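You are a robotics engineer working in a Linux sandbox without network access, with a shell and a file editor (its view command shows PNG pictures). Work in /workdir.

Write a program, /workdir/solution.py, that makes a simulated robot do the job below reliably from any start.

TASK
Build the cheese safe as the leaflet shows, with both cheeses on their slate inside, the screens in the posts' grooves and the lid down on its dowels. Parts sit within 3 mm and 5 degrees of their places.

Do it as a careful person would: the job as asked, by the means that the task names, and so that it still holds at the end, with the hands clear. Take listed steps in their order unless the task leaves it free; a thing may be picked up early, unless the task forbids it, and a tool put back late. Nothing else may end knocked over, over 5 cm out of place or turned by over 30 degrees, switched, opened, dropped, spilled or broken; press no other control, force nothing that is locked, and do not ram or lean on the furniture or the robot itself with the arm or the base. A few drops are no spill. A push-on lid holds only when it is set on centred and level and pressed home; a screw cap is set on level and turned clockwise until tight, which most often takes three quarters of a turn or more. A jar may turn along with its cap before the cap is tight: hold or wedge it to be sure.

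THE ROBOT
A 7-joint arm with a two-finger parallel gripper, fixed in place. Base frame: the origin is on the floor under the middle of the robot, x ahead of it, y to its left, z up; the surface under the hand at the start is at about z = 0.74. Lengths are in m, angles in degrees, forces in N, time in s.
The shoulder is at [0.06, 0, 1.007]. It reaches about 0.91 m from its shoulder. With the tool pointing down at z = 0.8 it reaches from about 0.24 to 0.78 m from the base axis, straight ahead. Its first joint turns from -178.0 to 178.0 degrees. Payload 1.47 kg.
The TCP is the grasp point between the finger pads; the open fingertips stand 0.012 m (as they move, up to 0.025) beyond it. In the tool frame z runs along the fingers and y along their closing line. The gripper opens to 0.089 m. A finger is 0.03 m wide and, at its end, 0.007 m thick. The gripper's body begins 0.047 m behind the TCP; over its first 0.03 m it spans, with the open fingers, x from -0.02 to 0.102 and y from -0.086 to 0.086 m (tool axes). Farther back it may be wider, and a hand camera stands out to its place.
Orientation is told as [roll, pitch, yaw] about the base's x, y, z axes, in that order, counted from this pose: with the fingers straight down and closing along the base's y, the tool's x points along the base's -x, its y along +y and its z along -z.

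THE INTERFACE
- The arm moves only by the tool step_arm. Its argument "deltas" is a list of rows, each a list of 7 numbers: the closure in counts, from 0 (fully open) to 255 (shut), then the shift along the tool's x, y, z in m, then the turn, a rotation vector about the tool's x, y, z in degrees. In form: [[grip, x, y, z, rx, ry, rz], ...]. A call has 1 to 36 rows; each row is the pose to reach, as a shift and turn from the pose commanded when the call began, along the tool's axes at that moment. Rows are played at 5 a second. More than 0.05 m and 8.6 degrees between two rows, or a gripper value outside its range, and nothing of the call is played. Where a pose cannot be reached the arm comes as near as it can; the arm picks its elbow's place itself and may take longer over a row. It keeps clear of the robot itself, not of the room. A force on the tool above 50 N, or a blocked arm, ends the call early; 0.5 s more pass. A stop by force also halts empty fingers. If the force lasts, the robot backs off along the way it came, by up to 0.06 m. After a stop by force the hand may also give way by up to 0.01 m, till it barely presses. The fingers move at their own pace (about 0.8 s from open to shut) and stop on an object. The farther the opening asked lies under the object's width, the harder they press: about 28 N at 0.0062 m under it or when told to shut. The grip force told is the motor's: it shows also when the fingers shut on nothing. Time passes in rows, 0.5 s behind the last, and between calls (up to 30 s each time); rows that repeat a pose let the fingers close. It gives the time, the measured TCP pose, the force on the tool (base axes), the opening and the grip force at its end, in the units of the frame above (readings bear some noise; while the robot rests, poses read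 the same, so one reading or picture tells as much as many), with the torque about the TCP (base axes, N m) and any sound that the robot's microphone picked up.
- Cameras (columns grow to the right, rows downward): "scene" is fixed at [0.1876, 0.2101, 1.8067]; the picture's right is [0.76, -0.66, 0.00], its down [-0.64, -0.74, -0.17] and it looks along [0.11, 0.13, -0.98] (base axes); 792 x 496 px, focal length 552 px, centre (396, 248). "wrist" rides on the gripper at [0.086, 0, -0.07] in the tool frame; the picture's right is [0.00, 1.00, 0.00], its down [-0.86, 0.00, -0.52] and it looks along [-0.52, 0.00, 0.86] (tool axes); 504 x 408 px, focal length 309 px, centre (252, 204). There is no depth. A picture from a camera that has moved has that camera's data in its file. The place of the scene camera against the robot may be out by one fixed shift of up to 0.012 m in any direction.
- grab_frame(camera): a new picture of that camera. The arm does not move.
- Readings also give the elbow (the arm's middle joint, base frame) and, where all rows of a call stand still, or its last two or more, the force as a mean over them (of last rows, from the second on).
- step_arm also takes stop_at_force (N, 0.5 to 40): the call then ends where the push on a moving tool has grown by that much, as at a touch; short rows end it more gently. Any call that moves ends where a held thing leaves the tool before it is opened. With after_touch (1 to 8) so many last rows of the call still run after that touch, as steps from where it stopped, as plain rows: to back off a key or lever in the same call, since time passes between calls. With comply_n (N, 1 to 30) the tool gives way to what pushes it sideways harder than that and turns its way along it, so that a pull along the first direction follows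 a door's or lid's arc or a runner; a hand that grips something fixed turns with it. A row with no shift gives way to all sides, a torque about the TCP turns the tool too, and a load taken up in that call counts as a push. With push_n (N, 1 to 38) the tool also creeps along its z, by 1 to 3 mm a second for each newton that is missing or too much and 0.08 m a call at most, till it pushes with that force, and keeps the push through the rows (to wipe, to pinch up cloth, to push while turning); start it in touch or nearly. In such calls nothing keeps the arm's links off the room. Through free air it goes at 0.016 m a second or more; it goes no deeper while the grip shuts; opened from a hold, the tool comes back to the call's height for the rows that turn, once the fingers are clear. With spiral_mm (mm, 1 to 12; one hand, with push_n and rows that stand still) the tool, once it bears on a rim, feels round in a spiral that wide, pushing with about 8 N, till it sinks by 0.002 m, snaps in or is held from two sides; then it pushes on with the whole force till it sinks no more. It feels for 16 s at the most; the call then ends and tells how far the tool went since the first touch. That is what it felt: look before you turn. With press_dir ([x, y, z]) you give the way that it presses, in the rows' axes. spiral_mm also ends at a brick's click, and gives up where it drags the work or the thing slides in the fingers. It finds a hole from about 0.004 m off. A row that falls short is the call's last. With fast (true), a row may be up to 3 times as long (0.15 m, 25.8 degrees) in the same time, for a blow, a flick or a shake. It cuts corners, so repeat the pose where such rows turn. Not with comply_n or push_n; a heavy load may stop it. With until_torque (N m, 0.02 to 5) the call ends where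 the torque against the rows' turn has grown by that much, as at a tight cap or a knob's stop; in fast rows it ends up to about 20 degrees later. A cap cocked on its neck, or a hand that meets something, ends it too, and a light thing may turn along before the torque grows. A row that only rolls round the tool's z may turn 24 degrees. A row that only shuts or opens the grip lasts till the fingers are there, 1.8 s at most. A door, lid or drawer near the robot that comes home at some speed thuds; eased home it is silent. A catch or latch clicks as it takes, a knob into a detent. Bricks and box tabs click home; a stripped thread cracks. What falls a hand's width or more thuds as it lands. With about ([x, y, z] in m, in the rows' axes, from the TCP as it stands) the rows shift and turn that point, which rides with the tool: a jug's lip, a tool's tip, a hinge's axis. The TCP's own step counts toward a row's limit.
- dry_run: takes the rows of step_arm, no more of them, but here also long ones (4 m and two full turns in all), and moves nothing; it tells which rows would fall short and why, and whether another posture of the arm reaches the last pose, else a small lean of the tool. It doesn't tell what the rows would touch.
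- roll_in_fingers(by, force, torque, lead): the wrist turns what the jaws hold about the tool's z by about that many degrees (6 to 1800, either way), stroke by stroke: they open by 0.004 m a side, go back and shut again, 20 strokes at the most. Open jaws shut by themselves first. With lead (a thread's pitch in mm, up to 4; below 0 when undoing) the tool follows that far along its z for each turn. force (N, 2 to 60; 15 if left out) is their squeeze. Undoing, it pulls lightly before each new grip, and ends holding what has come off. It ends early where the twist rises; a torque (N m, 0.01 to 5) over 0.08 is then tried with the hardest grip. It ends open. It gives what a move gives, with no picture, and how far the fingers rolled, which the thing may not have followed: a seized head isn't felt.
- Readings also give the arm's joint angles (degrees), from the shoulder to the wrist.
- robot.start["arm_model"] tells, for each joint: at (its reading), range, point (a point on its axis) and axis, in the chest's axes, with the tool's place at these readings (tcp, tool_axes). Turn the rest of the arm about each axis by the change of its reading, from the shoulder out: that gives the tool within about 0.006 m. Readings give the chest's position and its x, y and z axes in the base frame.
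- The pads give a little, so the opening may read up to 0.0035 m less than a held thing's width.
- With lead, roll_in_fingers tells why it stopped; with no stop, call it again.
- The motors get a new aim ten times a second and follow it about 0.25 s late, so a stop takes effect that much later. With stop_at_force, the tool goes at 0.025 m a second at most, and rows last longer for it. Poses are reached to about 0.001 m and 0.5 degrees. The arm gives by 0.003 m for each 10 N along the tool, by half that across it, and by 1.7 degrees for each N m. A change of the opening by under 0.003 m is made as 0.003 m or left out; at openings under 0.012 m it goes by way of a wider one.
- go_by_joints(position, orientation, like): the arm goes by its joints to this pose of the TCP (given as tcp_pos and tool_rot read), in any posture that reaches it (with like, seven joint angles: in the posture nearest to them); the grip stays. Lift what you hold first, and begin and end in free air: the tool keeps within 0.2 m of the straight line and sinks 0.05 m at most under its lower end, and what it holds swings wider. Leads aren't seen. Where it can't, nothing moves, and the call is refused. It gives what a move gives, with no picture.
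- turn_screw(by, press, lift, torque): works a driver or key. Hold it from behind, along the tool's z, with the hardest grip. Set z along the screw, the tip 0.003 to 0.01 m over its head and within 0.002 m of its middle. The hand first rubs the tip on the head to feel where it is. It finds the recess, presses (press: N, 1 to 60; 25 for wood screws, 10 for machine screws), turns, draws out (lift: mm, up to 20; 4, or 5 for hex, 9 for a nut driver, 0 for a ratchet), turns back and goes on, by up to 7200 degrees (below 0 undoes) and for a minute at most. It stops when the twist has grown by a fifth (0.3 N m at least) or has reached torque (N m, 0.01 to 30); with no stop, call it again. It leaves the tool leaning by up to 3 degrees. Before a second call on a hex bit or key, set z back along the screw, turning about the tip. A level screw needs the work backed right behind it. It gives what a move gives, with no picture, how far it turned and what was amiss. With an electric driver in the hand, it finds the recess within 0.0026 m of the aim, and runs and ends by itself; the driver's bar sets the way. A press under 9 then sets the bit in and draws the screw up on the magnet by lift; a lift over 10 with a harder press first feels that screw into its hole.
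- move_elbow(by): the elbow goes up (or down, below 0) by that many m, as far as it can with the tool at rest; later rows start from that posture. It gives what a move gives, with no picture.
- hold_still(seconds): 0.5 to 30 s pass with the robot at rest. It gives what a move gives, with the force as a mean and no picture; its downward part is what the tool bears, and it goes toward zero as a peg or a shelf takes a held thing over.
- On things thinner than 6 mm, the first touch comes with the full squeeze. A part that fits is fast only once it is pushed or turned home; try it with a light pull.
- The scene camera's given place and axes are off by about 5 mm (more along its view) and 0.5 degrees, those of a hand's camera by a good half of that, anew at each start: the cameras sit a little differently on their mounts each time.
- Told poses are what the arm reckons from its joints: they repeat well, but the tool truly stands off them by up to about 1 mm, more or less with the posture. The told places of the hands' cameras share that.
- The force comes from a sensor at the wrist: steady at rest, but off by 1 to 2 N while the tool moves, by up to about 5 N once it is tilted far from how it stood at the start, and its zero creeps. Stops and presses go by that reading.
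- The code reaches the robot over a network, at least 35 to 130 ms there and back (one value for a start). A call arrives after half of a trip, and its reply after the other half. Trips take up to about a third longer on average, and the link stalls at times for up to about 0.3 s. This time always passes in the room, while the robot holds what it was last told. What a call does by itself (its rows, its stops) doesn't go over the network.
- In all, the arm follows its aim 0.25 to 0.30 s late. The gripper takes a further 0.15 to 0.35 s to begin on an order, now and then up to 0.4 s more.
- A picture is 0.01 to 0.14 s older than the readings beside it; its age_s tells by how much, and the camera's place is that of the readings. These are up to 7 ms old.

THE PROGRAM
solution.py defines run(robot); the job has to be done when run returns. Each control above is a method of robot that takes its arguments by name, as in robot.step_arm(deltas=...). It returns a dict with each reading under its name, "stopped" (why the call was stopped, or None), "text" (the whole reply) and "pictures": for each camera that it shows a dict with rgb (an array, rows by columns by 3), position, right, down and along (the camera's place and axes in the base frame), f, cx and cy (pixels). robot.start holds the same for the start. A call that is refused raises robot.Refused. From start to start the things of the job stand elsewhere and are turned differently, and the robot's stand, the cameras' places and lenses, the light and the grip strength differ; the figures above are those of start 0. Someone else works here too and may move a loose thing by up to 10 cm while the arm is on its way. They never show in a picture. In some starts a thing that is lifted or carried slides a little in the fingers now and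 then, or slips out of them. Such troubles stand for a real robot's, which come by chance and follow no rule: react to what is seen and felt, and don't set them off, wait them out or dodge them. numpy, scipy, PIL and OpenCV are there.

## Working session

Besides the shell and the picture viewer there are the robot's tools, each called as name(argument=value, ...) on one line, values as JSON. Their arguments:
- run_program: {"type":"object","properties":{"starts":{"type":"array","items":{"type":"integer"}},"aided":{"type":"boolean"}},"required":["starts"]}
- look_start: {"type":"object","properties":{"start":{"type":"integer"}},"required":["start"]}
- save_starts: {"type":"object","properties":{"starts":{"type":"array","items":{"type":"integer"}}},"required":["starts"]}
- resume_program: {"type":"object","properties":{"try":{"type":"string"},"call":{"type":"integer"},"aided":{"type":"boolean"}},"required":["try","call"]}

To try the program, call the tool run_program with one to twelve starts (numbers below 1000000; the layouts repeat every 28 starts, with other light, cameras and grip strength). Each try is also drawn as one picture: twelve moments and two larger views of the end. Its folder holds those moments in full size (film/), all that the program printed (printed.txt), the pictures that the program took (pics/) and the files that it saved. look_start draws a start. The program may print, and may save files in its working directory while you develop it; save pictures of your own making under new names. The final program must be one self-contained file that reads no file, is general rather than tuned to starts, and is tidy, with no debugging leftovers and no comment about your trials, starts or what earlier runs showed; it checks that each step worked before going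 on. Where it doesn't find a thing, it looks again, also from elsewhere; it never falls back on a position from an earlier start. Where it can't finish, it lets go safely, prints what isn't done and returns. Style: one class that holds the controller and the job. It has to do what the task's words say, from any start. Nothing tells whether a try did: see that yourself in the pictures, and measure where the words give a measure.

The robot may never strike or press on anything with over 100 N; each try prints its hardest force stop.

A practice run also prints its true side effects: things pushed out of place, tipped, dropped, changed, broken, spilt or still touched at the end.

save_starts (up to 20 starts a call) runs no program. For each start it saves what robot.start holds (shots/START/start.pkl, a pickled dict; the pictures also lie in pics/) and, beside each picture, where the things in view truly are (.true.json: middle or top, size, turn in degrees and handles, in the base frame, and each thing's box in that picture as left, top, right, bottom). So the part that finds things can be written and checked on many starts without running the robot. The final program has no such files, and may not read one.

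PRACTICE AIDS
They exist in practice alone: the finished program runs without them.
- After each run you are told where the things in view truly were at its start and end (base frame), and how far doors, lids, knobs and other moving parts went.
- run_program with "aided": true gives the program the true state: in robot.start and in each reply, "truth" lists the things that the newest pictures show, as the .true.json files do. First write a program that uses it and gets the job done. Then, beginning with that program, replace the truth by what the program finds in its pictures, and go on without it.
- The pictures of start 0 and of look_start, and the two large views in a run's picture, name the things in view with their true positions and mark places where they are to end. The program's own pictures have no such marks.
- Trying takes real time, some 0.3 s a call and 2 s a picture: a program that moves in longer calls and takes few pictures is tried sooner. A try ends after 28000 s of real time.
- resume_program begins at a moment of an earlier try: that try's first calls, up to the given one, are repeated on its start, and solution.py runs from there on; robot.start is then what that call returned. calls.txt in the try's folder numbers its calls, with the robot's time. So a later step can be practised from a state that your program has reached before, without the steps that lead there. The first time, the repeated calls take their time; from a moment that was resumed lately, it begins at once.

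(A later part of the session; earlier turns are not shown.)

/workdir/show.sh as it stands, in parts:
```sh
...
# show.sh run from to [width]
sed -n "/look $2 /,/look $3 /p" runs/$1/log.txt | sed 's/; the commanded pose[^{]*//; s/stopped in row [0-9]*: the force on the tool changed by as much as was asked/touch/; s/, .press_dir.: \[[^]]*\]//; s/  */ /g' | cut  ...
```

```bash
cd /workdir && for s in 11 14 16; do echo START $s; grep -E "^==|PRINT|discover post|grasp|  stop|CHECK|HELD|>>" runs/019_start$s/log.txt | sed 's/; the commanded pose[^{]*//; s/stopped in row [0-9]*: the force on the tool changed by as much as was asked/touch/; s/(the readings[^)]*)//; s/, .press_dir.: \[[^]]*\]//; s/  */ /g; s/ T \[.*//' | grep -v "PRINT post: the arm" | cut -c1-190 | head -$([ $s = 11 ] && echo 52 || echo 14); done
```

```text
START 11
 discover post holder True ([0.117, 0.46, 0.74], 130, 0, '| vs truth [0.1 0.7 0. ] yaw -0.2 tilt 0')
== post t 38.0 call 19
 grasp tilt 0 effort 0.10 seat 0.01 stretch 0.345
 HELD post True [ -0. 0.9 -90.4] tilt 0.4 foot z 0.0386
 HELD post True [ 0. 0.4 -90.7] tilt 0.6 foot z 0.0381
 HELD post True [ 0. 0.5 -90.2] tilt 0.6 foot z 0.0382
 stop stopped in row 1: the held thing left the tool{} short [ 0.3 -0.4 -0.5 -0.1 -0.2 0. ] F [-0.2, 0.2, -0.4] open 0.0315 t 81.2 call 32
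PRINT post: PRACTICE DROP; trying again
 >> find post
 discover post True ([0.375, 0.381, 0.772], -6, 90, '| vs truth [ 0.7 -0.1 0.3] yaw 0.0 tilt 90')
 grasp tilt 60 effort 1.15 seat 2.08 stretch 0.568
 HELD post True [ 61.7 0.3 -58.1] tilt 60.2 foot z 0.075
 HELD post True [ 62. 0.2 -58. ] tilt 60.2 foot z 0.0365
 stop touch{'stop_at_force': 8} short [-14. -0.3 7.7 -0.2 -0.1 -0. ] F [0.0, -0.1, 0.2] open 0.0241 t 130.8 call 58
 CHECK 1 post True [-0.3 0.2 0.8 -0. -0. -0.1]
== post t 133.7 call 61
 grasp tilt 0 effort 0.08 seat 0.00 stretch 0.379
 HELD post True [ -1.3 0.1 -105.1] tilt 0.3 foot z 0.0232
 HELD post True [ -3.9 -1.1 -119.9] tilt 1.4 foot z 0.0226
 HELD post True [ -4.6 -1.1 -119.7] tilt 1.6 foot z 0.0374
PRINT post: PRACTICE DROP; trying again
 >> find post
 discover post True ([0.338, 0.435, 0.771], 52, 3, '| vs truth [ 8.1 -4.8 -1.6] yaw -5.1 tilt 0')
 grasp tilt 0 effort 0.00 seat 0.00 stretch 0.451
 >> find post
 discover post False ([0.338, 0.435, 0.771], 52, 3, '| vs truth [ 8.1 -4.8 -1.6] yaw -5.1 tilt 0')
 discover post True ([0.272, 0.586, 0.768], -138, 80, '| vs truth [102.4 69.6 -60.5] yaw 3.2 tilt 0')
 discover post True ([0.275, 0.557, 0.729], 142, 73, '| vs truth [100.9 114.9 -71.6] yaw 13.3 tilt 0')
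 grasp tilt 60 effort 26.28 seat 2.07 stretch 0.551
 stop stopped in row 10: the force on the tool passed its limit at 51 N {} short [ 7.6 -11. 34.2 -0.6 -0.7 -0. ] F [-0.4, 0.1, 0.1] open 0.0416 t 284.0 call 120
 >> find post
 discover post True ([0.388, 0.43, 0.735], -65, 88, '| vs truth [-38.8 2.1 -85.2] yaw -32.4 tilt 0')
 grasp tilt 90 effort 47.56 seat 10.50 stretch 0.428
 stop stopped in row 13: the force on the tool passed its limit at 92 N {} short [ 2. 14.9 50.5 -3.4 1. -0.2] F [-0.3, 0.3, 4.6] open 0.0473 t 319.1 call 133
 >> find post
 discover post True ([0.335, 0.435, 0.767], -124, 1, '| vs truth [ 7.7 -5.6 -5.6] yaw -1.4 tilt 0')
 grasp tilt 0 effort 0.00 seat 0.00 stretch 0.453
 >> find post
 discover post True ([0.329, 0.44, 0.767], -124, 1, '| vs truth [ 2.6 -1.4 -4.8] yaw -1.0 tilt 0')
 grasp tilt 0 effort 0.00 seat 0.00 stretch 0.453
 HELD post True [ 0. 0.5 -87.3] tilt 0.7 foot z 0.0459
 HELD post True [ -0.2 0.6 -87.3] tilt 1.1 foot z 0.0337
 HELD post True [ -0.3 0.6 -87.2] tilt 1.1 foot z 0.0339
 HELD post True [ -0.3 0.6 -87.1] tilt 1.2 foot z 0.034
 stop touch{'stop_at_force': 8} short [-0.2 0.6 11.2 0.3 0.2 0. ] F [2.1, 0.2, 0.7] open 0.0241 t 409.6 call 176
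 CHECK 1 post True [ 0.1 -0.2 0.7 -0.1 -0.1 -0.4]
== post t 412.7 call 179
 grasp tilt 0 effort 0.06 seat 0.01 stretch 0.418
 discover post holder True ([0.148, 0.453, 0.74], 129, 0, '| vs truth [-0.1 0.4 0. ] yaw -0.1 tilt 0')
 grasp tilt 0 effort 0.07 seat 0.01 stretch 0.414
 HELD post True [ 0. 0.3 -90.6] tilt 0.3 foot z 0.0383
 HELD post True [ -0.2 0.7 -90.6] tilt 0.4 foot z 0.0387
START 14
 discover post holder True ([-0.019, 0.538, 0.74], 140, 0, '')
== post t 42.4 call 21
 grasp tilt 0 effort 0.21 seat 0.02 stretch 0.416
 HELD post True [ -0.8 -0.4 -89.9] tilt 0.5 foot z 0.0389
 HELD post True [ -1. -0.2 -89.9] tilt 0.2 foot z 0.0379
 HELD post True [ -1. -0.3 -89.6] tilt 0.1 foot z 0.038
PRINT post: PRACTICE DROP; trying again
 >> find post
 discover post False ([0.401, 0.595, 0.778], 123, 0, '| vs truth [17.6 5.9 5.5] yaw 4.4 tilt 0')
 discover post True ([0.003, 0.549, 0.756], 163, 87, '| vs truth [-12.4 8.9 -59.1] yaw 23.4 tilt 0')
 discover post True ([0.402, 0.592, 0.76], 34, 0, '| vs truth [ 19. 3.3 -12.2] yaw 4.5 tilt 0')
 grasp tilt 0 effort 0.02 seat 0.02 stretch 0.615
 >> find post
 discover post False ([0.402, 0.592, 0.76], 34, 0, '| vs truth [ 19. 3.3 -12.2] yaw 4.5 tilt 0')
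START 16
 discover post holder True ([0.244, 0.479, 0.74], 88, 0, '| vs truth [-0.3 0.1 0. ] yaw -0.3 tilt 0')
== post t 39.8 call 20
 grasp tilt 0 effort 0.02 seat 0.02 stretch 0.367
 HELD post True [ -0.7 -0.2 -91.1] tilt 0.3 foot z 0.0383
 HELD post True [ 0. -0.3 -90.7] tilt 0.3 foot z 0.0381
 HELD post True [ -0.2 -0.6 -90.8] tilt 0.3 foot z 0.0381
 HELD post True [ -0.1 -0. -90.9] tilt 0.3 foot z 0.0364
 stop touch{'stop_at_force': 8} short [-1.3 0.1 15.4 0. -0.2 -0.2] F [1.1, 0.7, -0.3] open 0.024 t 90.6 call 37
 CHECK 1 post True [-0.5 -0.2 0.1 0. 0.1 -0.1]
== post t 93.6 call 40
 grasp tilt 0 effort 0.01 seat 0.00 stretch 0.420
 HELD post True [ -0.6 -0.2 -90.6] tilt 0.5 foot z 0.0384
 HELD post True [ -0.3 -0.4 -90.6] tilt 0.4 foot z 0.038
PRINT post: PRACTICE DROP; trying again
```

View /workdir/runs/019_start14/film.png

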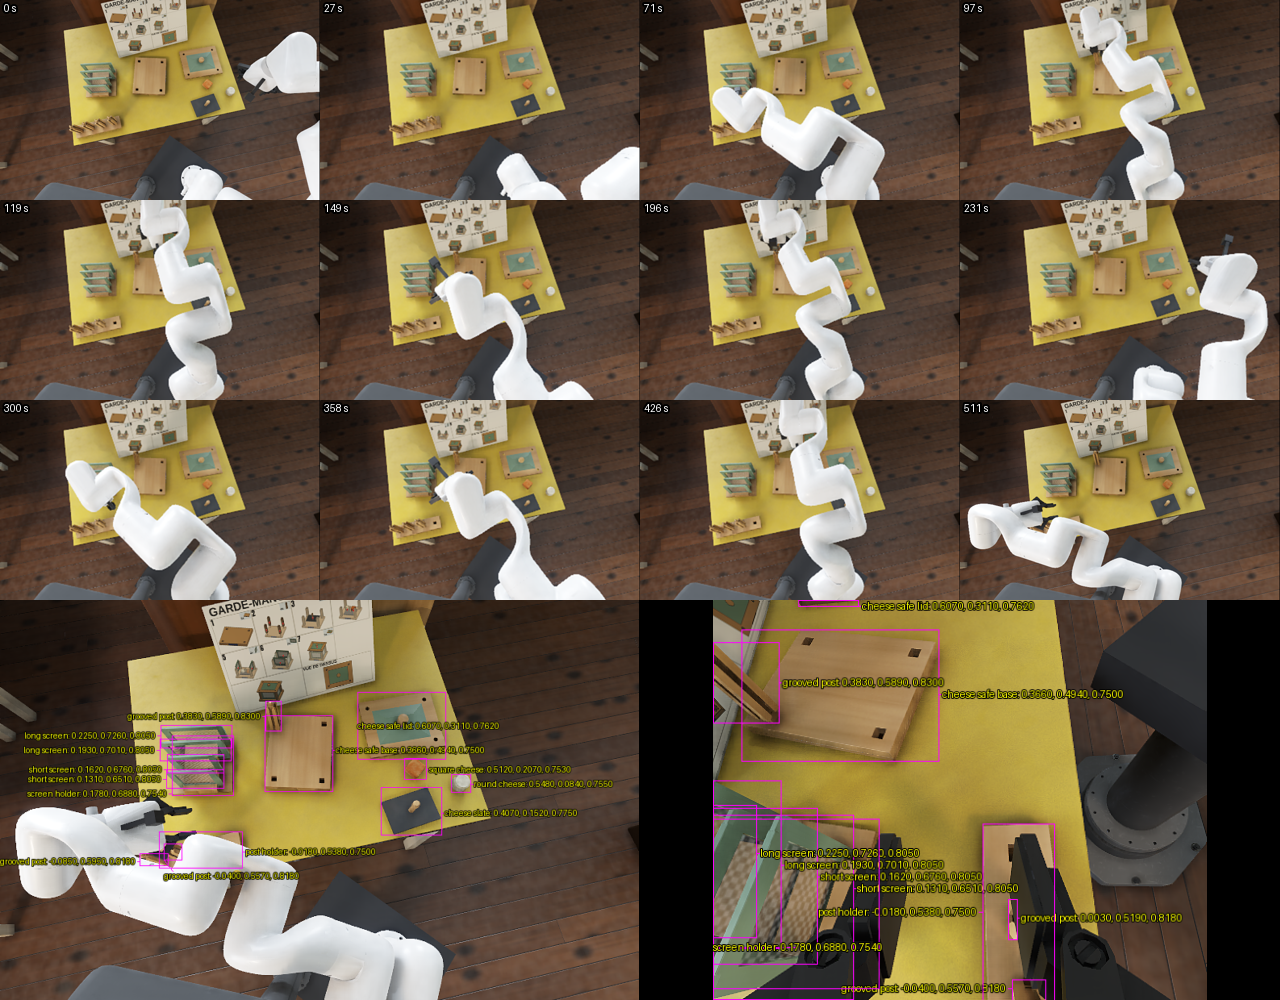

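```bash
cd /workdir && ls && cat build.sh && wc -l src/*.py && cat src/a_head.py
```

```text
base.py
build.sh
cal11.npy
col.py
coldata.pkl
coldata2.pkl
crop.py
dev.py
digest.py
dist.py
ed.py
exp1.py
exp2.py
final.py
fitlib.py
ik.py
job0.py
lay.py
m1.py
m2.py
m3.py
m4.py
m5.py
m6.py
m7.py
mont.py
o1.txt
o2.txt
pics
proto.py
rp.py
runs
shots
show.sh
solution.py
src
src_v1
start0
t1.py
t10.py
t2.py
t3.py
t4.py
t5.py
t6.py
t7.py
t8.py
t9.py
tile.py
u1.py
u2.py
u3.py
u4.py
u5.py
u6.py
u7.py
u8.py
u9.py
v
#!/bin/bash
# build.sh [final | drop "names" each "only"]
cd /workdir; cat src/[a-e]_*.py > final.py
if [ "$1" = final ]; then cp final.py solution.py
elif [ "$1" = drop ]; then (cat final.py; echo "DROP_NAMES, DROP_EACH, DROP_ONLY = '$2'.split(), $3, '$4'.split()"; cat src/y_drop.py src/z_dev.py) > solution.py
else cat final.py src/z_dev.py > solution.py; fi
python -c "import ast;ast.parse(open('solution.py').read())" && wc -l final.py
  133 src/a_head.py
  204 src/b_shapes.py
  258 src/c_vision.py
  105 src/d_parts.py
  569 src/e_job.py
   21 src/y_drop.py
   58 src/z_dev.py
 1348 total
"""Builds the cheese safe: posts, slate, cheeses, screens and lid, in the leaflet's order.

Every part is found by laying a shape model over the wrist camera's pictures: first by its
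colours, then by its edges. Poses are 4x4 matrices in the robot's base frame.
"""
from types import SimpleNamespace

import cv2
import numpy as np
from numpy.linalg import inv, norm
from scipy.ndimage import gaussian_filter1d, maximum_filter1d
from scipy.spatial import ConvexHull, KDTree
from scipy.spatial.transform import Rotation

TABLE = 0.74
SHOULDER = np.array([0.06, 0.0, 1.007])
FULL_OPENING = 0.0889
DOWN = np.diag([-1.0, 1.0, -1.0, 1.0])
CORNERS = np.array([(1, 1), (-1, 1), (-1, -1), (1, -1)])


# ---------------------------------------------------------------- poses

def pose(x=0.0, y=0.0, z=0.0, yaw=0.0, pitch=0.0, roll=0.0):
    T = np.eye(4)
    T[:3, :3] = Rotation.from_euler("xyz", [roll, pitch, yaw], degrees=True).as_matrix()
    T[:3, 3] = x, y, z
    return T


def motion(steps):
    """Poses from rows of a shift (m) and a rotation vector (degrees)."""
    steps = np.asarray(steps, float)
    T = np.tile(np.eye(4), steps.shape[:-1] + (1, 1))
    T[..., :3, :3] = Rotation.from_rotvec(steps[..., 3:], degrees=True).as_matrix()
    T[..., :3, 3] = steps[..., :3]
    return T


def step_between(A, B):
    """Shift and rotation vector, in the axes of A, that lead from A to B."""
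    D = inv(A) @ B
    return np.r_[D[:3, 3], Rotation.from_matrix(D[:3, :3]).as_rotvec(degrees=True)]


def apply(T, points):
    return points @ np.swapaxes(T[..., :3, :3], -1, -2) + T[..., None, :3, 3]


def raised(T, by):
    return pose(z=by) @ T


def at_height(T, z):
    return raised(T, z - T[2, 3])


def backed_off(tool, by):
    """The tool drawn back as nearly upward as the gap between its fingers runs."""
    way = (0, 0, 1) - tool[2, 1] * tool[:3, 1]
    return pose(*by * way / norm(way)) @ tool


def wrap(angle, period=360):
    return (angle + period / 2) % period - period / 2


def azimuth(T):
    return np.degrees(np.arctan2(T[1, 3], T[0, 3] - SHOULDER[0]))


def radius(T):
    return np.hypot(T[0, 3] - SHOULDER[0], T[1, 3])


def heading(T):
    return np.degrees(np.arctan2(-T[0, 1], T[1, 1]))


def distance(A, B):
    return norm(A[:3, 3] - B[:3, 3])


def tilt(T):
    return np.degrees(np.arccos(min(1.0, abs(T[2, 2]))))


def twist(T):
    """Angle of the last joint for this pose of the tool."""
    return wrap(azimuth(T) - heading(T) - 180)


def stretch(T):
    """How far upper arm and forearm must span for this pose of the tool."""
    d = T[:3, 3] - 0.247 * T[:3, 2] - SHOULDER
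    along = d @ T[:3, 2]
    return np.hypot(along, norm(d - along * T[:3, 2]) - 0.076)


def polar(r, bearing, z, roll=0.0, lean=0.0):
    """Tool pose by distance and bearing from the arm's axis, last joint and outward lean."""
    return pose(SHOULDER[0], yaw=bearing) @ pose(r, 0, z, pitch=-lean) @ pose(yaw=-roll - 180) @ DOWN


def line(A, B, pace):
    """Poses from A (left out) to B, at most pace m and 8 degrees apart."""
    step = step_between(A, B)
    count = int(max(1, np.ceil(norm(step[:3]) / pace), np.ceil(norm(step[3:]) / 8)))
    return list(A @ motion(np.outer(np.arange(1, count + 1) / count, step)))


def to_polar(T):
    """Radius, bearing, height, last joint and lean (a rotation vector) of a pose of the tool."""
    upright = polar(radius(T), azimuth(T), T[2, 3], twist(T))
    return np.r_[radius(T), azimuth(T), T[2, 3], twist(T), step_between(upright, T)[3:]]


def swing(A, B):
    """Poses from A (left out) to B round the arm's axis, the last joint staying within its range."""
    def tucked_in(c):
        return np.r_[min(c[0], 0.63), c[1:4], c[4:] * 33 / max(33, norm(c[4:]))]
    a, b = to_polar(A), to_polar(B)
    stations = [a, tucked_in(a), tucked_in(b), b]
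    poses = []
    for p, q in zip(stations, stations[1:]):
        d = q - p
        length = norm([d[0], d[2], np.radians(d[1]) * max(p[0], q[0])])
        count = int(np.ceil(max(length / 0.04, norm([d[1] - d[3], *d[4:]]) / 7.5)))
        for k in range(1, count + 1):
            c = p + d * k / count
            poses.append(polar(*c[:4]) @ motion(np.r_[0, 0, 0, c[4:]]))
    return poses
```

```bash
cd /workdir && cat src/b_shapes.py && cat src/c_vision.py
```

```text
# ---------------------------------------------------------------- shapes

YELLOW, WOOD, GREEN, GREY, WHITE, ORANGE, DARK, FLOOR, GROOVE = range(9)
MESH = None


def ring(z, *size, at=(0.0, 0.0), count=24):
    """Points of a level circle (one size) or the corners of a level rectangle (two half sizes)."""
    angles = np.arange(count) * 2 * np.pi / count
    xy = size[0] * np.c_[np.cos(angles), np.sin(angles)] if len(size) == 1 else CORNERS * size
    return np.c_[xy + at, np.full(len(xy), z)]


def along(a, b, spacing):
    count = int(np.ceil(norm(np.subtract(b, a)) / spacing))
    return a + np.outer((np.arange(count) + 0.5) / count, np.subtract(b, a))


def outline(corners, spacing):
    return np.vstack([along(a, b, spacing) for a, b in zip(corners, np.roll(corners, -1, 0))])


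def block(colour, z0, z1, *size, at=(0.0, 0.0)):
    return colour, ring(z0, *size, at=at), ring(z1, *size, at=at)


def shape(solids, probes, holes=(), spacing=0.003, short_spacing=0.003):
    """A part made of convex solids, with the points of its edges and its colour probes.

    A solid is a colour and the rings that span it; a hole is a ring in a wooden top face.
    A probe is a colour, a weight (below 0: that colour must not be seen) and its points.
    """
    hulls = [(colour, ConvexHull(np.vstack(rings))) for colour, *rings in solids]
    planes = [np.unique(hull.equations.round(6), axis=0) for _, hull in hulls]
    rows = []

    def add_edge(a, b, first, second, colour, own):
        points = along(a, b, spacing if norm(b - a) > 0.013 else short_spacing)
        for k, (other, _) in enumerate(hulls):
            if k != own and other == colour:
                points = points[(points @ planes[k][:, :3].T + planes[k][:, 3]).max(1) > 2e-4]
        rows.extend(np.r_[p, (b - a) / norm(b - a), first, second, colour] for p in points)

    for own, (colour, hull) in enumerate(hulls):
        normals = hull.equations[:, :3]
        for i, neighbours in enumerate(hull.neighbors):
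            for j in neighbours:
                if colour is not MESH and i < j and normals[i] @ normals[j] < 0.9999:
                    a, b = hull.points[np.intersect1d(hull.simplices[i], hull.simplices[j])]
                    add_edge(a, b, normals[i], normals[j], colour, own)
    for rim in holes:
        for a, b in zip(rim, np.roll(rim, -1, 0)):
            inward = rim.mean(0) - (a + b) / 2
            for p in along(a, b, spacing / 2):
                rows.append(np.r_[p, (b - a) / norm(b - a), 0, 0, 1, 0.001 * inward / norm(inward) - (0, 0, 1), WOOD])
    rows = np.array(rows)
    return SimpleNamespace(
        points=rows[:, :3], tangents=rows[:, 3:6], faces=rows[:, 6:12].reshape(-1, 2, 3),
        colours=rows[:, 12].astype(int), planes=np.vstack(planes),
        first_planes=np.cumsum([0] + [len(p) for p in planes[:-1]]),
        corners=np.vstack([hull.points for _, hull in hulls]), probes=probes)


def group(members):
    """One shape made of several, each given with its pose in the group."""
    starts = np.cumsum([0] + [len(m.planes) for m, _ in members])
    return SimpleNamespace(
        points=np.vstack([apply(T, m.points) for m, T in members]),
        tangents=np.vstack([m.tangents @ T[:3, :3].T for m, T in members]),
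        faces=np.vstack([m.faces @ T[:3, :3].T for m, T in members]),
        colours=np.concatenate([m.colours for m, _ in members]),
        planes=np.vstack([m.planes @ inv(T) for m, T in members]),
        first_planes=np.concatenate([m.first_planes + n for (m, _), n in zip(members, starts)]),
        corners=np.vstack([apply(T, m.corners) for m, T in members]),
        probes=[(colour, weight * (0.4 if k else 1), apply(T, points))
                for k, (m, T) in enumerate(members) for colour, weight, points in m.probes])


def board_probes(half_x, half_y, z, colour, margin=0.007):
    """The colour just inside a board's outline, and none of it just outside."""
    return [(colour, 1, outline(ring(z, half_x - margin, half_y - margin), 0.02)),
            (colour, -1, outline(ring(z / 2, half_x + 1.5 * margin, half_y + 1.5 * margin), 0.02))]


SOCKETS = CORNERS * (0.085, 0.065)
HOLDER_SOCKETS = [(x, 0.0) for x in (-0.087, -0.029, 0.029, 0.087)]
RACK_SLOTS = (-0.06, -0.02, 0.02, 0.06)
RACK_WALLS = (-0.0716, -0.04, 0.0, 0.04, 0.0716)
BOARD = 0.02
POST_BODY, POST_TOP, TENON = 0.115, 0.1275, 0.012
SCREEN_HEIGHT, RACK_FLOOR, RACK_TOP = 0.1133, 0.008, 0.028
SLATE_THICKNESS = 0.006


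def base_shape():
    return shape(
        [block(WOOD, 0, BOARD, 0.1081, 0.0881)],
        board_probes(0.108, 0.088, BOARD, WOOD) + [
            (WOOD, 1, outline(ring(BOARD, 0.055, 0.035), 0.02)),
            (WOOD, -0.5, ring(BOARD, 0.085, 0.065))],
        [ring(BOARD, 0.0071, 0.0071, at=at) for at in SOCKETS], 0.004)


def holder_shape():
    return shape([block(WOOD, 0, BOARD, 0.115, 0.032)], board_probes(0.115, 0.032, BOARD, WOOD),
                 [ring(BOARD, 0.0077, 0.0077, at=at) for at in HOLDER_SOCKETS])


def post_shape():
    """The origin is at the shoulder, where the tenon begins."""
    ribs = [(WOOD, ring(0, 0.0044, 0.0044, at=c * 0.00765), ring(0.1095, 0.0044, 0.0044, at=c * 0.00765),
             ring(POST_BODY, 0.0026, 0.0026, at=c * 0.00775)) for c in CORNERS]
    return shape(
        ribs + [block(WOOD, 0, POST_BODY, 0.006, 0.006),
                (WOOD, ring(POST_BODY, 0.005), ring(0.1237, 0.005), ring(POST_TOP, 0.0028)),
                (WOOD, ring(0, 0.007, 0.007), ring(-0.008, 0.007, 0.007), ring(-TENON, 0.005, 0.005))],
        [(WOOD, 1, np.vstack([along((*c * 0.007, 0.02), (*c * 0.007, 0.125), 0.021) for c in CORNERS]))],
        spacing=0.004, short_spacing=0.0015)


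def screen_shape(half):
    rail, top, middle = 0.016, SCREEN_HEIGHT, half - 0.008
    stiles = [(GREEN, ring(0, 0.0065, 0.0019, at=at), ring(0.004, 0.008, 0.003, at=at),
               ring(top - 0.004, 0.008, 0.003, at=at), ring(top, 0.0065, 0.0019, at=at))
              for at in ((-middle, 0), (middle, 0))]
    frame = np.array([(-middle, 0, 0.03), (-middle, 0, top - 0.006), (middle, 0, top - 0.006), (middle, 0, 0.03)])
    return shape(
        stiles + [block(GREEN, 0, rail, half - 0.0145, 0.003), block(GREEN, top - rail, top, half - 0.0145, 0.003),
                  block(MESH, rail, top - rail, half - rail, 0.0003)],
        [(GREEN, 1, np.vstack([along(a, b, 0.012) for a, b in zip(frame, frame[1:])])),
         (GREEN, -0.5, np.vstack([along((x, 0, 0.06), (x, 0, top), 0.012) for x in (-half - 0.01, half + 0.01)]))],
        spacing=0.005, short_spacing=0.0005)


def rack_shape():
    walls = [block(WOOD, RACK_FLOOR, RACK_TOP, 0.045, 0.0084 if abs(y) > 0.06 else 0.0167, at=(0, y)) for y in RACK_WALLS]
    return shape([block(WOOD, 0, RACK_FLOOR, 0.082, 0.080)] + walls,
                 [(YELLOW, -1, outline(ring(RACK_FLOOR, 0.076, 0.074), 0.02))])


def slate_shape():
    return shape(
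        [block(GREY, 0, SLATE_THICKNESS, 0.0676, 0.0466), block(WOOD, SLATE_THICKNESS, 0.051, 0.007),
         (WOOD, ring(0.0495, 0.007), ring(0.0525, 0.009), ring(0.068, 0.009), ring(0.071, 0.006))],
        board_probes(0.068, 0.047, SLATE_THICKNESS, GREY, 0.006) + [(WOOD, 0.7, along((0, 0, 0.02), (0, 0, 0.07), 0.01))])


def cheese_probes(colour, z, inside, outside):
    return [(colour, 1, np.vstack([inside, inside * (0.4, 0.4, 1)])),
            (colour, -0.7, outside), (YELLOW, 0.3, outside * (1, 1, 0) + (0, 0, z))]


def round_shape():
    return shape([(WHITE, ring(0, 0.0195), ring(0.0026, 0.0222), ring(0.0262, 0.0222), ring(0.031, 0.0182))],
                 cheese_probes(WHITE, 0.015, ring(0.02, 0.017, count=12), ring(0.015, 0.034, count=16)))


def square_shape():
    def section(z, half):
        return np.vstack([ring(z, half, half - 0.003), ring(z, half - 0.003, half)])
    return shape([(ORANGE, section(0, 0.018), section(0.003, 0.0205), section(0.0222, 0.0207), section(0.0252, 0.0187))],
                 cheese_probes(ORANGE, 0.013, outline(ring(0.018, 0.017, 0.017), 0.008),
                               outline(ring(0.013, 0.029, 0.029), 0.011)))


def lid_shape():
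    return shape(
        [block(WOOD, 0, 0.010, 0.1077, 0.0877), (GREEN, ring(0.010, 0.0739, 0.0539), ring(0.018, 0.04, 0.02)),
         (WOOD, ring(0.023, 0.013), ring(0.0255, 0.0149), ring(0.0405, 0.0149), ring(0.0433, 0.0127))],
        board_probes(0.108, 0.088, 0.010, WOOD) + [
            (GREEN, 1.5, outline(ring(0.012, 0.067, 0.047), 0.02)), (WOOD, 1, outline(ring(0.010, 0.081, 0.061), 0.02))],
        [ring(0.010, 0.006, at=at, count=12) for at in SOCKETS], 0.004)


def finger_boxes(opening):
    """Corners of the fingers' links in the tool's frame, from the tips back."""
    gap = opening / 2
    tip = 0.025 - 0.013 * (opening / FULL_OPENING) ** 2
    levels = ((tip, gap, gap + 0.008), (tip - 0.04, gap, gap + 0.016), (tip - 0.052, gap + 0.002, gap + 0.021),
              (tip - 0.065, gap + 0.002, gap + 0.04))
    return [np.array([(x, side * y, z) for x in (-0.015, 0.015) for z, *span in pair for y in span])
            for side in (-1, 1) for pair in zip(levels, levels[1:])]


def hand_points(opening):
    """Points all over the side of the hand that meets things first, in the tool's frame."""
    fingers = [outline(box[[k, k + 1, k + 5, k + 4]], 0.008) for box in finger_boxes(opening) for k in (0, 2)]
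    palm = [outline(ring(-0.047, 0.028 * k, 0.05 * k), 0.008) for k in (0.5, 1)]
    camera = [outline(ring(-0.047, 0.018 * k, 0.02 * k, at=(0.084, 0)), 0.008) for k in (0.5, 1)]
    wrist = [outline(ring(z, 0.05, 0.05), 0.008) for z in (-0.085, -0.11, -0.14, -0.17, -0.2, -0.24)]
    return np.vstack(fingers + palm + camera + wrist)


def clearance(points, model, T, margin=0.0):
    """How near each point comes to the part at T, widened by the margin (below 0: inside it)."""
    depths = apply(inv(T), points) @ model.planes[:, :3].T + model.planes[:, 3]
    return np.maximum.reduceat(depths - margin * norm(model.planes[:, :2], axis=1), model.first_planes, 1).min(1)


def displacement(model, A, B):
    """The farthest that any corner of the part moves between two poses."""
    return norm(apply(A, model.corners) - apply(B, model.corners), axis=1).max()


# ---------------------------------------------------------------- pictures

# Shades of each colour: its weight, its mean log(R/G), log(G/B) and log(G) against the table's
# own colour, and the lower triangle of the matrix that scales a difference to standard deviations.
PALETTE = np.array([
    (YELLOW, 0.95, 0.00, -0.01, 0.01, 52, -3.9, 13.5, 6.8, 2.0, 5.7),
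    (YELLOW, 0.05, 0.07, -0.10, -0.63, 22, 0.0, 7.0, 1.5, 1.5, 4.0),
    (WOOD, 0.88, 0.06, -0.49, -0.09, 47, -10.9, 17.5, 6.5, 3.8, 5.0),
    (WOOD, 0.12, 0.15, -0.35, -0.95, 21, -6.1, 7.1, 1.2, 0.6, 2.3),
    (GREEN, 0.90, -0.30, -0.67, -0.16, 28, -2.6, 20.0, 0.7, 4.4, 4.6),
    (GREEN, 0.10, -0.24, -0.59, -0.77, 19, -7.3, 12.6, 0.4, -1.2, 2.7),
    (GREY, 1.00, -0.16, -0.86, -0.78, 35, -1.1, 25.0, 1.5, 1.6, 3.8),
    (WHITE, 1.00, -0.11, -0.74, 0.22, 46, -1.7, 23.0, 4.7, 4.7, 5.0),
    (ORANGE, 0.85, 0.30, -0.22, -0.29, 28, -15.6, 15.1, 6.4, 2.6, 4.0),
    (ORANGE, 0.05, 0.35, -0.26, -1.09, 18, -5.8, 10.3, 0.6, 0.2, 3.2),
    (ORANGE, 0.10, 0.12, -0.38, 0.28, 28, -15.6, 15.1, 6.4, 2.6, 6.0),
    (DARK, 1.00, 0.00, -0.70, -1.80, 6.7, 0.0, 4.0, 0.0, 0.0, 3.3),
    (FLOOR, 1.00, 0.15, -0.61, -0.87, 18, -5.8, 10.7, 1.6, -0.4, 3.6)], np.float32)


def colour_features(rgb):
    log = np.log(cv2.GaussianBlur(rgb.astype(np.float32), (0, 0), 0.8) + 6)
    return np.dstack([log[..., 0] - log[..., 1], log[..., 1] - log[..., 2], log[..., 1]])


def colour_shares(rgb):
    """For each pixel, how likely it is to show each colour of the palette, and a narrow dark groove."""
    features = colour_features(rgb)
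    table = (features[..., 1] > 0.66) & (features[..., 0] < 0.25) & (features[..., 2] > 4.2)
    features -= np.median(features[table], 0) if table.mean() > 0.02 else np.float32((0.15, 0.84, 5.08))
    likelihood = np.zeros(rgb.shape[:2] + (FLOOR + 1,), np.float32)
    for shade in PALETTE:
        scale = np.zeros((3, 3), np.float32)
        scale[np.tril_indices(3)] = shade[5:]
        cost = (((features - shade[2:5]) @ scale) ** 2).sum(-1)
        likelihood[..., int(shade[0])] += shade[1] * np.linalg.det(scale) * (1 + cost / 8) ** -5.5
    darker = cv2.morphologyEx(features[..., 2], cv2.MORPH_BLACKHAT, cv2.getStructuringElement(cv2.MORPH_ELLIPSE, (13, 13)))
    return np.dstack([likelihood / (likelihood.sum(-1, keepdims=True) + 0.5), np.clip(2.5 * darker - 0.15, 0, 1)])


def project(view, points):
    local = (points - view.camera[:3, 3]) @ view.camera[:3, :3]
    return local[..., :2] / np.maximum(local[..., 2:], 0.005) * view.focal + view.centre


def make_view(picture, tool, opening, correction):
    """A picture with its camera's pose, its colours and the pixels that the fingers leave free."""
    camera = pose(*picture["position"])
    axes = np.c_[picture["right"], picture["down"], picture["along"]]
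    camera[:3, :3] = Rotation.from_matrix(axes).as_matrix()
    view = SimpleNamespace(
        told=camera, camera=camera @ correction, tool=tool, focal=picture["f"],
        centre=np.array([picture["cx"], picture["cy"]]) - 0.5,
        tones=np.sqrt(picture["rgb"].astype(np.float32)), shares=colour_shares(picture["rgb"]))
    view.free = np.pad(np.ones(np.subtract(view.tones.shape[:2], 4), np.uint8), 2)
    for corners in finger_boxes(opening):
        pixels = project(view, apply(tool, corners))
        cv2.fillConvexPoly(view.free, cv2.convexHull(pixels.round().astype(np.int32)), 0)
    return view


def pixel_index(view, pixels):
    rows, columns = view.free.shape
    return (np.clip(pixels[..., 1] + 0.5, 0, rows - 1).astype(int),
            np.clip(pixels[..., 0] + 0.5, 0, columns - 1).astype(int))


def colour_score(model, poses, views):
    """How well the colours in the views agree with the part at each of the poses (1 at best)."""
    total = 0
    for colour, weight, points in model.probes:
        world, agree, seen = apply(poses, points), 0, 0
        for view in views:
            index = pixel_index(view, project(view, world))
            share, free = view.shares[..., colour][index], view.free[index]
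            agree, seen = agree + free * (share if weight > 0 else 1 - share), seen + free
        total += abs(weight) * np.log(0.05 + ((agree + 0.04) / (seen + 0.1)).mean(-1))
    return np.exp(total / sum(abs(weight) for _, weight, _ in model.probes))


def evolve(score, candidates, spread, rng, climbers=128):
    """The best row found by letting the best candidates climb, ever fewer and in ever finer steps."""
    values = score(candidates)
    while climbers:
        parents = candidates[np.argsort(-values)[:climbers]]
        jitter = rng.normal(size=(climbers, 8 + 400 // climbers, len(spread))) * spread
        jitter[:, 0] = 0
        tried = parents[:, None] + jitter
        results = score(tried.reshape(-1, len(spread))).reshape(climbers, -1)
        candidates, values = tried[np.arange(climbers), results.argmax(1)], results.max(1)
        climbers, spread = climbers // 2, spread * 0.75
    return candidates[0]


def search(model, T, views, span, rng, count, possible):
    """Yields possible poses within the span around T whose colours fit, the best first."""
    def score(steps):
        values = []
        for poses in np.array_split(T @ motion(steps), len(steps) // 4000 + 1):
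            agreement = colour_score(model, poses, views)
            agreement[agreement > 0.3] *= possible(poses[agreement > 0.3])
            values.append(agreement)
        return np.concatenate(values)
    span = np.asarray(span, float)
    spread = np.minimum(span / 2, [0.009] * 3 + [8] * 3)
    candidates = rng.uniform(-1, 1, (count, 6)) * span
    for _ in range(3):
        best = evolve(score, candidates, spread, rng)
        nearby = best + rng.uniform(-1, 1, (3000, 6)) * np.minimum(span, [0.03] * 3 + [180] * 3)
        best = evolve(score, np.vstack([best, nearby]), spread, rng, 32)
        if score(best[None]) < 0.55:
            return
        yield T @ motion(best)
        candidates = candidates[norm(candidates[:, :3] - best[:3], axis=1) > 0.04]


def hidden(points, eye, model, T):
    """Which of the points the part at T hides from the eye."""
    back = inv(T)
    near = apply(back, points) @ model.planes[:, :3].T + model.planes[:, 3] + 2e-4
    far = apply(back, eye[None]) @ model.planes[:, :3].T + model.planes[:, 3] + 2e-4
    crossing = near / (near - far + 1e-12)
    enter = np.maximum.reduceat(np.where(near > far, crossing, 0), model.first_planes, 1)
    leave = np.minimum.reduceat(np.where(near > far, 1, crossing), model.first_planes, 1)
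    return (leave > np.maximum(enter, 0)).any(1)


REACH_PX = np.arange(-20, 20.1, 0.5)


def edge_evidence(model, T, view, others):
    """The part's visible edge points, and how much the picture looks like that edge at each offset."""
    eye = view.camera[:3, 3]
    points = apply(T, model.points)
    faces = model.faces @ T[:3, :3].T
    facing = (faces * (eye - points)[:, None]).sum(-1)
    rim = facing[:, 0] * facing[:, 1] < 0
    crease = (facing.min(1) > 0) & ((faces[:, 0] * faces[:, 1]).sum(1) < 0.8)
    pixels = project(view, points)
    keep = np.flatnonzero((rim | crease) & (view.free[pixel_index(view, pixels)] > 0))
    for other, where in [(model, T), *others]:
        keep = keep[~hidden(points[keep], eye, other, where)]
    tangents = model.tangents[keep] @ T[:3, :3].T
    across = np.cross(tangents, points[keep] - eye)
    usable = norm(across, axis=1) > 0.15 * norm(points[keep] - eye, axis=1)
    keep, across = keep[usable], across[usable]
    if len(keep) < 8:
        return None
    across *= np.where((across * faces[keep].sum(1)).sum(1) < 0, -1, 1)[:, None]
    normals = (across @ view.camera[:3, :3])[:, :2]
    normals /= norm(normals, axis=1, keepdims=True)
    lines = (pixels[keep, None] + normals[:, None] * REACH_PX[:, None]).astype(np.float32)
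    sideways = (normals[:, None, ::-1] * (1, -1)).astype(np.float32)
    tones = sum(cv2.remap(view.tones, lines + k * sideways, None, cv2.INTER_LINEAR) for k in (-1, 0, 1)) / 3
    contrast = gaussian_filter1d(norm(np.roll(tones, -2, 1) - np.roll(tones, 2, 1), axis=2), 1.0, axis=1)
    index = pixel_index(view, lines)
    own = view.shares[index + (model.colours[keep, None],)]
    inner, outer = np.roll(own, 4, 1), np.roll(own, -4, 1)
    fitting = (0.3 + 0.7 * inner) * np.where(rim[keep, None], 1 - 0.4 * outer, 0.2 + 0.4 * outer)
    peaks = (contrast == maximum_filter1d(contrast, 5, axis=1)) & (contrast > 0.25) & (view.free[index] > 0)
    peaks[:, :5] = peaks[:, -5:] = False
    before, after = np.roll(contrast, 1, 1), np.roll(contrast, -1, 1)
    offsets = REACH_PX + 0.25 * (after - before) / np.maximum(2 * contrast - before - after, 1e-6)
    return SimpleNamespace(view=view, points=model.points[keep], pixels=pixels[keep], normals=normals, rim=rim[keep],
                           strength=peaks * fitting * contrast / (contrast + 0.8), offsets=offsets,
                           slack=np.maximum(1.2, 0.0005 * view.focal / norm(points[keep] - eye, axis=1)))


def sensitivity(edges, T, frame):
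    """Pixels that each edge point moves along its normal per m and degree of a step in the frame."""
    view, points = edges.view, apply(T, edges.points)
    local = apply(inv(view.camera), points)
    slope = np.c_[edges.normals, -(edges.normals * local[:, :2]).sum(1) / local[:, 2]] * view.focal / local[:, 2:]
    slope = slope @ view.camera[:3, :3].T @ frame[:3, :3]
    return np.c_[slope, np.radians(np.cross(apply(inv(frame), points), slope))]


def nearest_edges(edges, T, window):
    """Offset from each edge point at T to the best picture edge within the window, and its weight."""
    moved = ((project(edges.view, apply(T, edges.points)) - edges.pixels) * edges.normals).sum(1)
    gaps = edges.offsets - moved[:, None]
    weights = edges.strength / (1 + (gaps / window) ** 2) ** 2
    pick = np.arange(len(gaps)), weights.argmax(1)
    return gaps[pick], weights[pick]


def solve(rows, gaps, weights, spread, so_far):
    """Weighted least-squares step, with the whole step held to the given spread."""
    rows = rows * spread
    prior = np.divide(so_far, spread, out=np.zeros(len(spread)), where=spread > 0)
    return spread * np.linalg.solve(rows.T @ (rows * weights[:, None]) + np.eye(len(spread)),
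                                    rows.T @ (weights * gaps) - prior)


def fit(model, start, views, spread, rng, others=(), frame=None):
    """Lays the part's edges on the pictures' edges. Gives the pose and the share of edges found.

    The spread tells how far the pose may be off along and about the frame's axes.
    """
    frame = start if frame is None else frame
    spread, step = np.asarray(spread, float), np.zeros(6)
    T = start
    for scale in (1.0, 0.4, 0.0):
        found = [e for e in (edge_evidence(model, T, view, others) for view in views) if e]
        if not found:
            return start, 0.0
        rows = np.vstack([sensitivity(e, T, frame) for e in found])
        if scale:
            blurred = gaussian_filter1d(np.vstack([e.strength for e in found]), 1.5 + 1.5 * scale, axis=1)

            def score(steps):
                index = np.clip(2 * (steps @ rows.T - REACH_PX[0]) + 0.5, 0, len(REACH_PX) - 1).astype(int)
                strain = (((step + steps) / np.maximum(spread, 1e-9)) ** 2).sum(1)
                return blurred[np.arange(len(rows)), index].mean(1) / (1 + 0.02 * strain)
            step = step + evolve(score, rng.normal(size=(1500, 6)) * spread * scale, spread * scale / 3, rng, 8)
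        for window in (2.0, 1.5, 1.0, 1.0, 1.0):
            T = frame @ motion(step) @ inv(frame) @ start
            gaps, weights = np.hstack([nearest_edges(e, T, window) for e in found])
            step = step + solve(rows, gaps, weights, spread, step)
        T = frame @ motion(step) @ inv(frame) @ start
    rim, slack = np.concatenate([e.rim for e in found]), np.concatenate([e.slack for e in found])
    return T, float(((abs(gaps) < slack) & (weights > 0.08 / slack))[rim].sum() / (rim.sum() + 5))


def camera_correction(model, T, views, rng, others=()):
    """The error in the wrist camera's told place, from views of one part lying on the table."""
    found = []
    for view in views:
        own, share = fit(model, T, [view], (0.005, 0.005, 0.003, 0.3, 0.3, 1), rng, others)
        edges = edge_evidence(model, own, view, others)
        if share > 0.6 and edges.rim.sum() > 180:
            gaps, edges.weights = nearest_edges(edges, own, 1.0)
            edges.targets = edges.pixels + edges.normals * gaps[:, None]
            found.append(edges)
    spread = np.array([0.01, 0.01, 0, 0, 0, 2] + [0.004] * 3 + [0.4] * 3)
    step = np.zeros(12)
    for _ in range(6 if found else 0):
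        now = T @ motion(step[:6])
        for e in found:
            e.view.camera = e.view.told @ motion(step[6:])
        rows = np.vstack([np.c_[sensitivity(e, now, now), -sensitivity(e, now, e.view.camera)] for e in found])
        gaps = np.concatenate([((e.targets - project(e.view, apply(now, e.points))) * e.normals).sum(1) for e in found])
        step += solve(rows, gaps, np.concatenate([e.weights for e in found]), spread, step)
    return motion(step[6:]), T @ motion(step[:6]), len(found)


def label_score(T, views):
    """How blue the middle of the front face looks, for the base at T."""
    points = apply(T, np.vstack([along((-0.03, -0.088, z), (0.03, -0.088, z), 0.003) for z in (0.007, 0.013)]))
    scores = [-9.0]
    for view in views:
        towards = view.camera[:3, 3] - points.mean(0)
        index = pixel_index(view, project(view, points))
        if -T[:3, 1] @ towards > 0.12 * norm(towards) and view.free[index].all():
            scores.append(np.mean(view.tones[index] @ (-1, 0, 1)))
    return max(scores)
```

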